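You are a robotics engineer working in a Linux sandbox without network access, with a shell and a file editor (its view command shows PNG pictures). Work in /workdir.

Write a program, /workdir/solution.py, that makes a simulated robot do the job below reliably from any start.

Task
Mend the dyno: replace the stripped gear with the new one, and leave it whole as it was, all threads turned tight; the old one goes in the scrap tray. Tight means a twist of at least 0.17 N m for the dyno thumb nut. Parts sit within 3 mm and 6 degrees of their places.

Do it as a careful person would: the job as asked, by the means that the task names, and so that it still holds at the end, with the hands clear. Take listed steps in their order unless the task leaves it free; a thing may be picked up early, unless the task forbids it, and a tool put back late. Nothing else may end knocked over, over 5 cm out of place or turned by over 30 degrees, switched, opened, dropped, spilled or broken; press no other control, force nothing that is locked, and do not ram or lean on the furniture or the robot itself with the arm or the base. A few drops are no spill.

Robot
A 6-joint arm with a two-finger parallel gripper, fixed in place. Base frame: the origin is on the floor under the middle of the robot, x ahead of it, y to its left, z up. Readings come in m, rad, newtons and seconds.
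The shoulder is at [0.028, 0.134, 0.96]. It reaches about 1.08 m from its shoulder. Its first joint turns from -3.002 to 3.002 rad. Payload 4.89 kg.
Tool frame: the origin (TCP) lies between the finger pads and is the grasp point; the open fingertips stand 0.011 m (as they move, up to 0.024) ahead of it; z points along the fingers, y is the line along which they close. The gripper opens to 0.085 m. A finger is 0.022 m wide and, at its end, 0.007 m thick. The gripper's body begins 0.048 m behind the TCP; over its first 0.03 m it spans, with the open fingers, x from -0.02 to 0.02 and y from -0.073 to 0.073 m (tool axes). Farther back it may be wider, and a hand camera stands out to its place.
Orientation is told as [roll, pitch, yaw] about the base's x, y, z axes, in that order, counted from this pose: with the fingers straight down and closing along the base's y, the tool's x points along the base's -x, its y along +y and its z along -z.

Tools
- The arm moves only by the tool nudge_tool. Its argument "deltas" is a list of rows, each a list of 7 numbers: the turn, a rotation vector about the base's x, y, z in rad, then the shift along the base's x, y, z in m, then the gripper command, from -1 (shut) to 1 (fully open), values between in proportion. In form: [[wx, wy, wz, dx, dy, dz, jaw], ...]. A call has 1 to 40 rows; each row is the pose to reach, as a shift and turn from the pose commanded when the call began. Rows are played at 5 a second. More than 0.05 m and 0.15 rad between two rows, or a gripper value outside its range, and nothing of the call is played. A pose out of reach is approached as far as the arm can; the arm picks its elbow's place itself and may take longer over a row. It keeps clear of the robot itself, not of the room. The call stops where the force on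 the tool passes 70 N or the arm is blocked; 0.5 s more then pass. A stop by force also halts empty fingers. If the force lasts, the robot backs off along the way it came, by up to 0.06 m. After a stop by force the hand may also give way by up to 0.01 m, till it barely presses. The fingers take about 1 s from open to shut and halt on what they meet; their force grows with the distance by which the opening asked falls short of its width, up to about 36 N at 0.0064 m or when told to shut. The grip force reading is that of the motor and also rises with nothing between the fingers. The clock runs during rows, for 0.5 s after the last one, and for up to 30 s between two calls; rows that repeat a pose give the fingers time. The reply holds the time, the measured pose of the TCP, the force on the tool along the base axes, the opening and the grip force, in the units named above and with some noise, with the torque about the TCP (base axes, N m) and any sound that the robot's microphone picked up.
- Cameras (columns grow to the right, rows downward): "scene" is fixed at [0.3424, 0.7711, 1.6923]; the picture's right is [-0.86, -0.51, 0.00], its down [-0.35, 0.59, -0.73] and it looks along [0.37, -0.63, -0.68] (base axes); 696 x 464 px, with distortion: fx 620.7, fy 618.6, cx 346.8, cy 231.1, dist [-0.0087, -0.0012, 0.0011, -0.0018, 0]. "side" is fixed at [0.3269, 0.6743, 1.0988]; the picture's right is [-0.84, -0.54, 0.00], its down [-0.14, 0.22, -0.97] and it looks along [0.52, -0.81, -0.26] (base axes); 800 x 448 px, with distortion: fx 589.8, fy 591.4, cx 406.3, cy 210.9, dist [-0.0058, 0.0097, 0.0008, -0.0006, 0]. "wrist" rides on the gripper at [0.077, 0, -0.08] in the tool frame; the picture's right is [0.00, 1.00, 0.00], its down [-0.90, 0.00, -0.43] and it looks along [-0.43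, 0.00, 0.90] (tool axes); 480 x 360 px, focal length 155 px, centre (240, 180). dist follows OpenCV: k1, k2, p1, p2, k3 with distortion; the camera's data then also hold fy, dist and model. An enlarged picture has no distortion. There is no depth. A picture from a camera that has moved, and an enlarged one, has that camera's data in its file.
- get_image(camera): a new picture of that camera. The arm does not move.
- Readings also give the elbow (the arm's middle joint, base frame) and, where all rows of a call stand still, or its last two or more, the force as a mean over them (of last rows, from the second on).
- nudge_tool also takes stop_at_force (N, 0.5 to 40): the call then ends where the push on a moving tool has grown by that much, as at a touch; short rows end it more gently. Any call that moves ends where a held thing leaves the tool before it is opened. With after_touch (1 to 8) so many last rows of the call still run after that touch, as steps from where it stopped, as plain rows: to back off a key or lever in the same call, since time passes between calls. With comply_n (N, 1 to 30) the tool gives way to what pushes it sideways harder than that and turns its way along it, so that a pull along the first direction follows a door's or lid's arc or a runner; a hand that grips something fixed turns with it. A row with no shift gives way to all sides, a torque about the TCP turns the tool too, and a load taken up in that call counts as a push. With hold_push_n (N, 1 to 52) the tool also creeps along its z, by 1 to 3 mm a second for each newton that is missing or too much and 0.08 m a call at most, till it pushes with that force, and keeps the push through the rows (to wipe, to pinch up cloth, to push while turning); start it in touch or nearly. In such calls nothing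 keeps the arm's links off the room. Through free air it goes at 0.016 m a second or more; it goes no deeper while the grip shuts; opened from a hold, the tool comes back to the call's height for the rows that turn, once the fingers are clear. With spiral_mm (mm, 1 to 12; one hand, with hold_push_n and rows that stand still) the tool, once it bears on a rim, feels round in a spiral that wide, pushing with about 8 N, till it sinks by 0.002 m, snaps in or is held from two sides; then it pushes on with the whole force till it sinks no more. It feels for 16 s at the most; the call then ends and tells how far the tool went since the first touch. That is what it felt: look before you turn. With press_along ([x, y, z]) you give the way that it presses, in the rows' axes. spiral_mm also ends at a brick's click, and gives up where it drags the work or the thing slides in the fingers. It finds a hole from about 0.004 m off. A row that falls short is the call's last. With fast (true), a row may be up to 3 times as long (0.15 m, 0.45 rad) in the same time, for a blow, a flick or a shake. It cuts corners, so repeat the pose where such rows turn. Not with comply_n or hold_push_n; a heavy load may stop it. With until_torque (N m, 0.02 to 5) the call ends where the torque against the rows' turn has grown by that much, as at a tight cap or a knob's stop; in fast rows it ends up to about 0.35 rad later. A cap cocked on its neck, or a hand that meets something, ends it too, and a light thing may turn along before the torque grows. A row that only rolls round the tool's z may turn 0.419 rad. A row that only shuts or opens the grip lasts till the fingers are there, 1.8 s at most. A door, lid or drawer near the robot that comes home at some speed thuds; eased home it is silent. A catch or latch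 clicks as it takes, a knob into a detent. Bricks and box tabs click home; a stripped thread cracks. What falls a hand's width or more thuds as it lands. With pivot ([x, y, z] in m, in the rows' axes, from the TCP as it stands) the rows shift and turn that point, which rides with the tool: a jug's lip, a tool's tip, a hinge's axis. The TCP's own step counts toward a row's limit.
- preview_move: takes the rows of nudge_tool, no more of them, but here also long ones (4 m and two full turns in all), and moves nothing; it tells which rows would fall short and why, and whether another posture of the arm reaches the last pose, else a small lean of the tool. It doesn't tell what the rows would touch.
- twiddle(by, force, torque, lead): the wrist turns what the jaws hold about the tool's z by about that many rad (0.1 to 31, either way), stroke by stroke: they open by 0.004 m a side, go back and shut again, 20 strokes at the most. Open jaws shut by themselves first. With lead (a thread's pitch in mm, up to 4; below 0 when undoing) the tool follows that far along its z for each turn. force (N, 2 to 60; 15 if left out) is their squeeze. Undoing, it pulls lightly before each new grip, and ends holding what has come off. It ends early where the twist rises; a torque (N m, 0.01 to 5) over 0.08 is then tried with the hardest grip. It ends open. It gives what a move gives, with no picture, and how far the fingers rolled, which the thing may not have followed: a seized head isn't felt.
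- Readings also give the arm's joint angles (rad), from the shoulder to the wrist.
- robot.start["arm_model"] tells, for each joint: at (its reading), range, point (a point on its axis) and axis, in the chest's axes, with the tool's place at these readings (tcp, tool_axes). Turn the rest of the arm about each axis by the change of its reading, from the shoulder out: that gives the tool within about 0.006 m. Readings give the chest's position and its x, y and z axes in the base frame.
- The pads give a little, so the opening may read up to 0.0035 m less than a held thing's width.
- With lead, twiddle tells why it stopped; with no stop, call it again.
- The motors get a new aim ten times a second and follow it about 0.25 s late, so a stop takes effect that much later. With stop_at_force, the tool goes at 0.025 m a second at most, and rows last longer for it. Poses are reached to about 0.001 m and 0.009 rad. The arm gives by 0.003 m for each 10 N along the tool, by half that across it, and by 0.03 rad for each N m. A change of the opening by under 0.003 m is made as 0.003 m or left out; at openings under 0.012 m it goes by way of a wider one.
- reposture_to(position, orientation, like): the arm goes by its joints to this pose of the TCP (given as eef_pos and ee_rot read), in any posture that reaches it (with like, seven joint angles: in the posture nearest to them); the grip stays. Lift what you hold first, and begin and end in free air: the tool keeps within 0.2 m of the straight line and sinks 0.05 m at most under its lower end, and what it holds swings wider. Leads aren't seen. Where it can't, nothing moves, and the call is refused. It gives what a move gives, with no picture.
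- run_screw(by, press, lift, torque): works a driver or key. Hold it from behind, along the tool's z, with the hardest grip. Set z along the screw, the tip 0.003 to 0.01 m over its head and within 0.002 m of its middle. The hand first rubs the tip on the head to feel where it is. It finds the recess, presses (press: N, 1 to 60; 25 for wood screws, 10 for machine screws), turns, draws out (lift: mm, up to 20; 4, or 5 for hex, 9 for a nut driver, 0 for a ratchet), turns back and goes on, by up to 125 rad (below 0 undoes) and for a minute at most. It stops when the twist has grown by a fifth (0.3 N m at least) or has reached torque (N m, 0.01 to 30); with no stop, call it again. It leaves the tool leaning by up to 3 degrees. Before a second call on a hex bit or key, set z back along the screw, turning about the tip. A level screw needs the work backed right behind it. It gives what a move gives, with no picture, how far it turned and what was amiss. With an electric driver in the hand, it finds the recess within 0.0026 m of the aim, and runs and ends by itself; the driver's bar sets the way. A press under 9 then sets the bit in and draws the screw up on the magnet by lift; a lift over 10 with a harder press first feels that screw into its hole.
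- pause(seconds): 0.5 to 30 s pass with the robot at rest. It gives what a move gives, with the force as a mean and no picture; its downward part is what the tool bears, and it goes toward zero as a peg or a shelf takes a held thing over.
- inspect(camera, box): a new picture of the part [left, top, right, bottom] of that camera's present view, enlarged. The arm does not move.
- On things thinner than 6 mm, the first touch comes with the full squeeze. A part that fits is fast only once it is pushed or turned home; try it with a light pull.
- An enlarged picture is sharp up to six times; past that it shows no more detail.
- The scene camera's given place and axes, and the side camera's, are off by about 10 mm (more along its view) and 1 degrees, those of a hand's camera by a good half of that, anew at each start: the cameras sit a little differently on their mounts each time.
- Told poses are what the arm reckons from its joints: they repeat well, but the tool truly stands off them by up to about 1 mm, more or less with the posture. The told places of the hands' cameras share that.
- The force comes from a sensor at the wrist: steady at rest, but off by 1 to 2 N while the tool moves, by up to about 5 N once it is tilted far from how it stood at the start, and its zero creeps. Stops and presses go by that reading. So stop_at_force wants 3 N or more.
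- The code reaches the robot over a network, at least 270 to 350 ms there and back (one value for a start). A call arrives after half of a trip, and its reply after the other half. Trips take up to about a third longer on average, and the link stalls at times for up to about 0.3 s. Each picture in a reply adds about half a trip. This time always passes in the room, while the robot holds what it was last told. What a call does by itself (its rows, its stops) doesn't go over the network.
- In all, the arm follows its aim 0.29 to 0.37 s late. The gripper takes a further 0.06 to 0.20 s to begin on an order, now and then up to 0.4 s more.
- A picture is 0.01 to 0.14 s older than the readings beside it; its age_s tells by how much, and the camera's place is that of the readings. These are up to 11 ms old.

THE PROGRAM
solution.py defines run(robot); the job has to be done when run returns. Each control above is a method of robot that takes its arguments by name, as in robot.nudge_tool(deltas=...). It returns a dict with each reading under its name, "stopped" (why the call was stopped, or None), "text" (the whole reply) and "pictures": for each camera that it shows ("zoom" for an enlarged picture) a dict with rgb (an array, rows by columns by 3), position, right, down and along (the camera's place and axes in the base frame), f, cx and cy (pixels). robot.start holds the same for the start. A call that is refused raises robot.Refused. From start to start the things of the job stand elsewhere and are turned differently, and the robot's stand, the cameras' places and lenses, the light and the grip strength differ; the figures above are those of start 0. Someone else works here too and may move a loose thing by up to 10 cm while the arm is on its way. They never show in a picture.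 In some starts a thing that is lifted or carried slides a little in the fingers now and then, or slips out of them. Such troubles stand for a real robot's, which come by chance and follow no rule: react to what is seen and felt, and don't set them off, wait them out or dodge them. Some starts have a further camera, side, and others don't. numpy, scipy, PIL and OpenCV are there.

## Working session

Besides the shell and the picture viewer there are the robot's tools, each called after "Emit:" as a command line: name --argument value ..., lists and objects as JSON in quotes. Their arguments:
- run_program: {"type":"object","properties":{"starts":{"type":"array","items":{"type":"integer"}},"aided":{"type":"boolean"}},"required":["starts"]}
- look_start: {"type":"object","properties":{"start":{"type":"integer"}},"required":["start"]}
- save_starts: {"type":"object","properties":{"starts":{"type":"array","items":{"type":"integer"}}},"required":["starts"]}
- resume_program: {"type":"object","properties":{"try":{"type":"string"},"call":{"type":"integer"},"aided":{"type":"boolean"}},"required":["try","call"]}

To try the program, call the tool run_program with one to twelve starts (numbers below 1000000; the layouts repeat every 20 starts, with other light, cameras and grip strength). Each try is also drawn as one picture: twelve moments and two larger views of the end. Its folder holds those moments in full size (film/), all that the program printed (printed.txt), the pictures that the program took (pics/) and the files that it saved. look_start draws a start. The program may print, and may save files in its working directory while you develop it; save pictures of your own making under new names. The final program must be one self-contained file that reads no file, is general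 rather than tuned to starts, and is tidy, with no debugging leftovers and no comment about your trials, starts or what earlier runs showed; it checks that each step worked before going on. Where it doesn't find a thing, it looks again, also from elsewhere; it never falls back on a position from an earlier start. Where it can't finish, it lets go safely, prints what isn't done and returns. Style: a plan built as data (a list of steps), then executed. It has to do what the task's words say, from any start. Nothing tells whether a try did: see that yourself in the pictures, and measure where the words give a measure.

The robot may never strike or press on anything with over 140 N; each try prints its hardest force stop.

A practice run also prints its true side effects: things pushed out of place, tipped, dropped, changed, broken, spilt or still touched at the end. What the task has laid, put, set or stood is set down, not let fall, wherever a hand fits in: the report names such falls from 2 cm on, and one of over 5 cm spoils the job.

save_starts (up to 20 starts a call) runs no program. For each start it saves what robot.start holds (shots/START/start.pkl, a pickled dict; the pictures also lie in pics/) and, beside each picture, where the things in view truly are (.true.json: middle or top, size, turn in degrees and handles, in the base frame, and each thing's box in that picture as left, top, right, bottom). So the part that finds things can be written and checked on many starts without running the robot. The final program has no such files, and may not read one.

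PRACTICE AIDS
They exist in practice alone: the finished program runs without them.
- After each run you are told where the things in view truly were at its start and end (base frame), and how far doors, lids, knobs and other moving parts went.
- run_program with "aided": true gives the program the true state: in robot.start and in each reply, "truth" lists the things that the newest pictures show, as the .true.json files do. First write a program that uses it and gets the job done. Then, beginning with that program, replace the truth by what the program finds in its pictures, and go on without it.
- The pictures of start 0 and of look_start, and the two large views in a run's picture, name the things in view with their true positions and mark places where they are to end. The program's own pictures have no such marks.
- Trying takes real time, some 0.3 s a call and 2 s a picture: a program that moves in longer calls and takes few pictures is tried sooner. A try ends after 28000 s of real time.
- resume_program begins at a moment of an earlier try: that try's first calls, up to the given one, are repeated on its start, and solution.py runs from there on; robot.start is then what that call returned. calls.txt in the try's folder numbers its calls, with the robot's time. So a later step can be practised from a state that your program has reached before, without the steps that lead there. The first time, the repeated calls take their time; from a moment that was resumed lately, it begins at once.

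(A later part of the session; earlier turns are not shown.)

View /workdir/runs/029_start57/film.png

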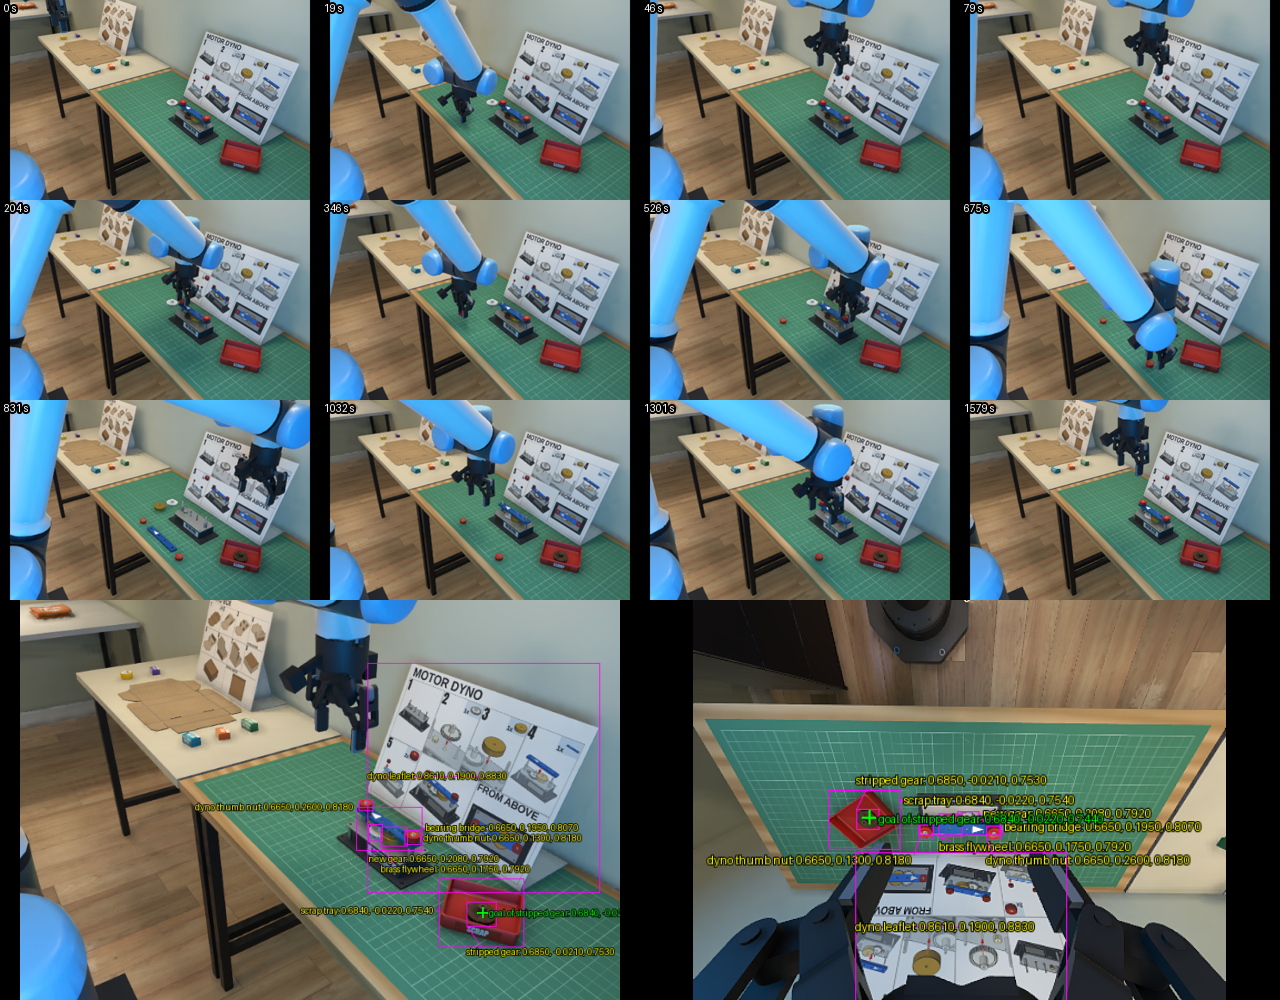

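View /workdir/dev/ends_029.png

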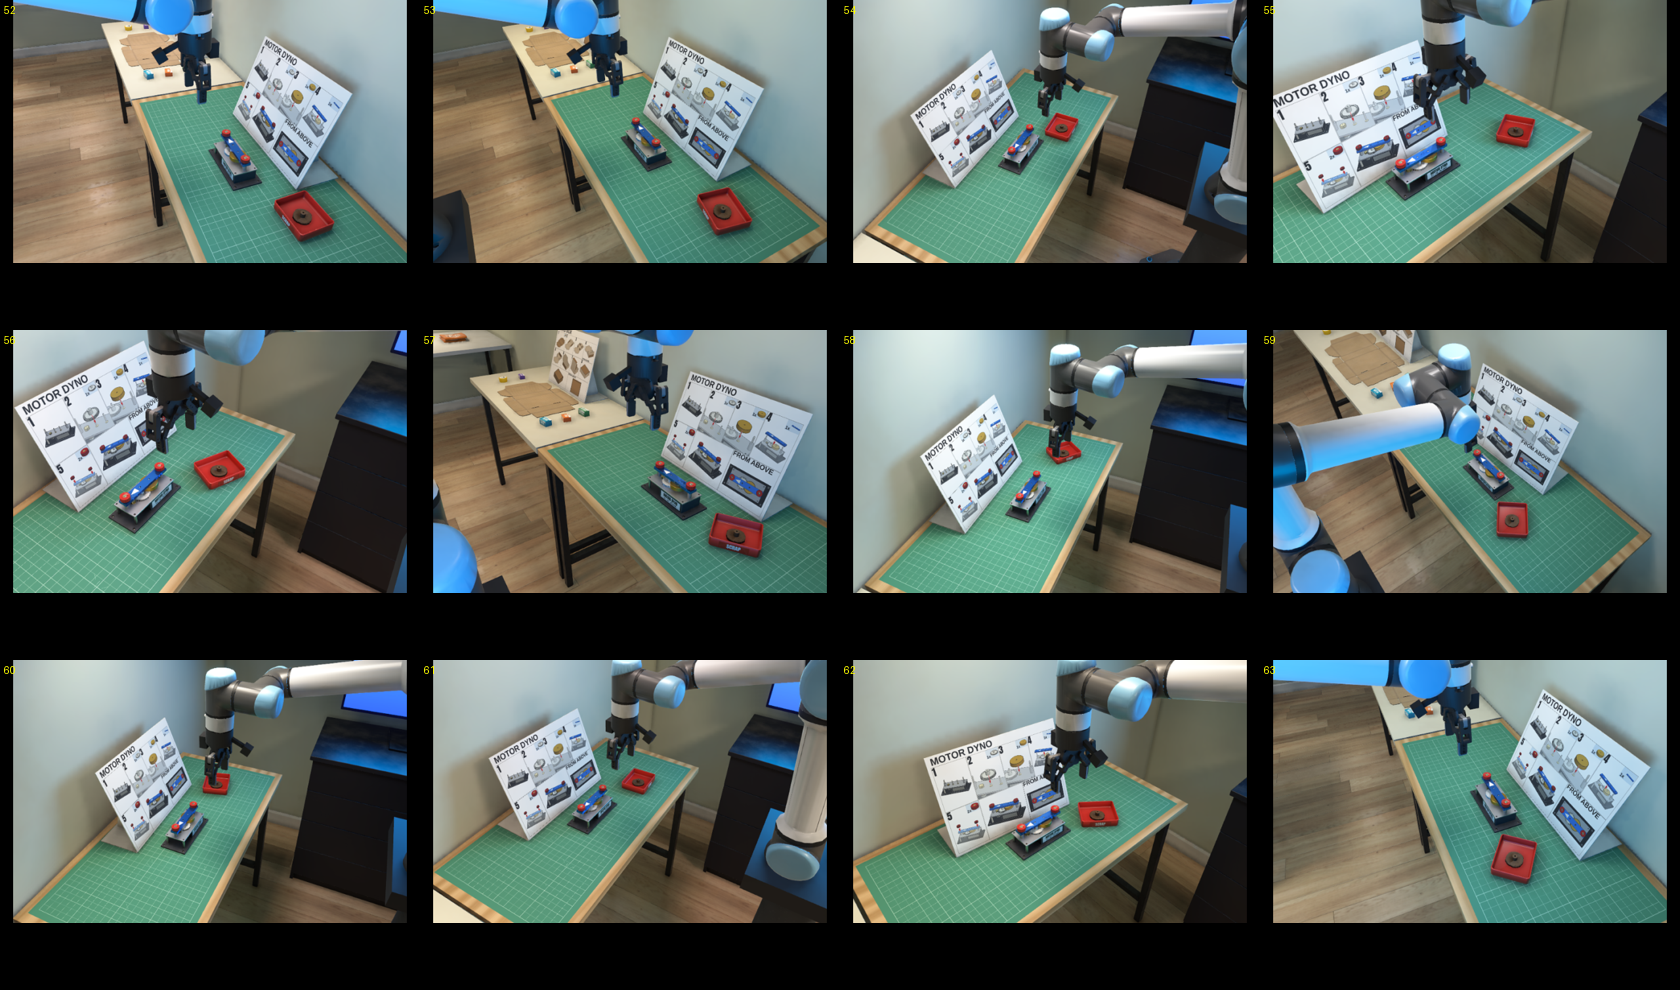

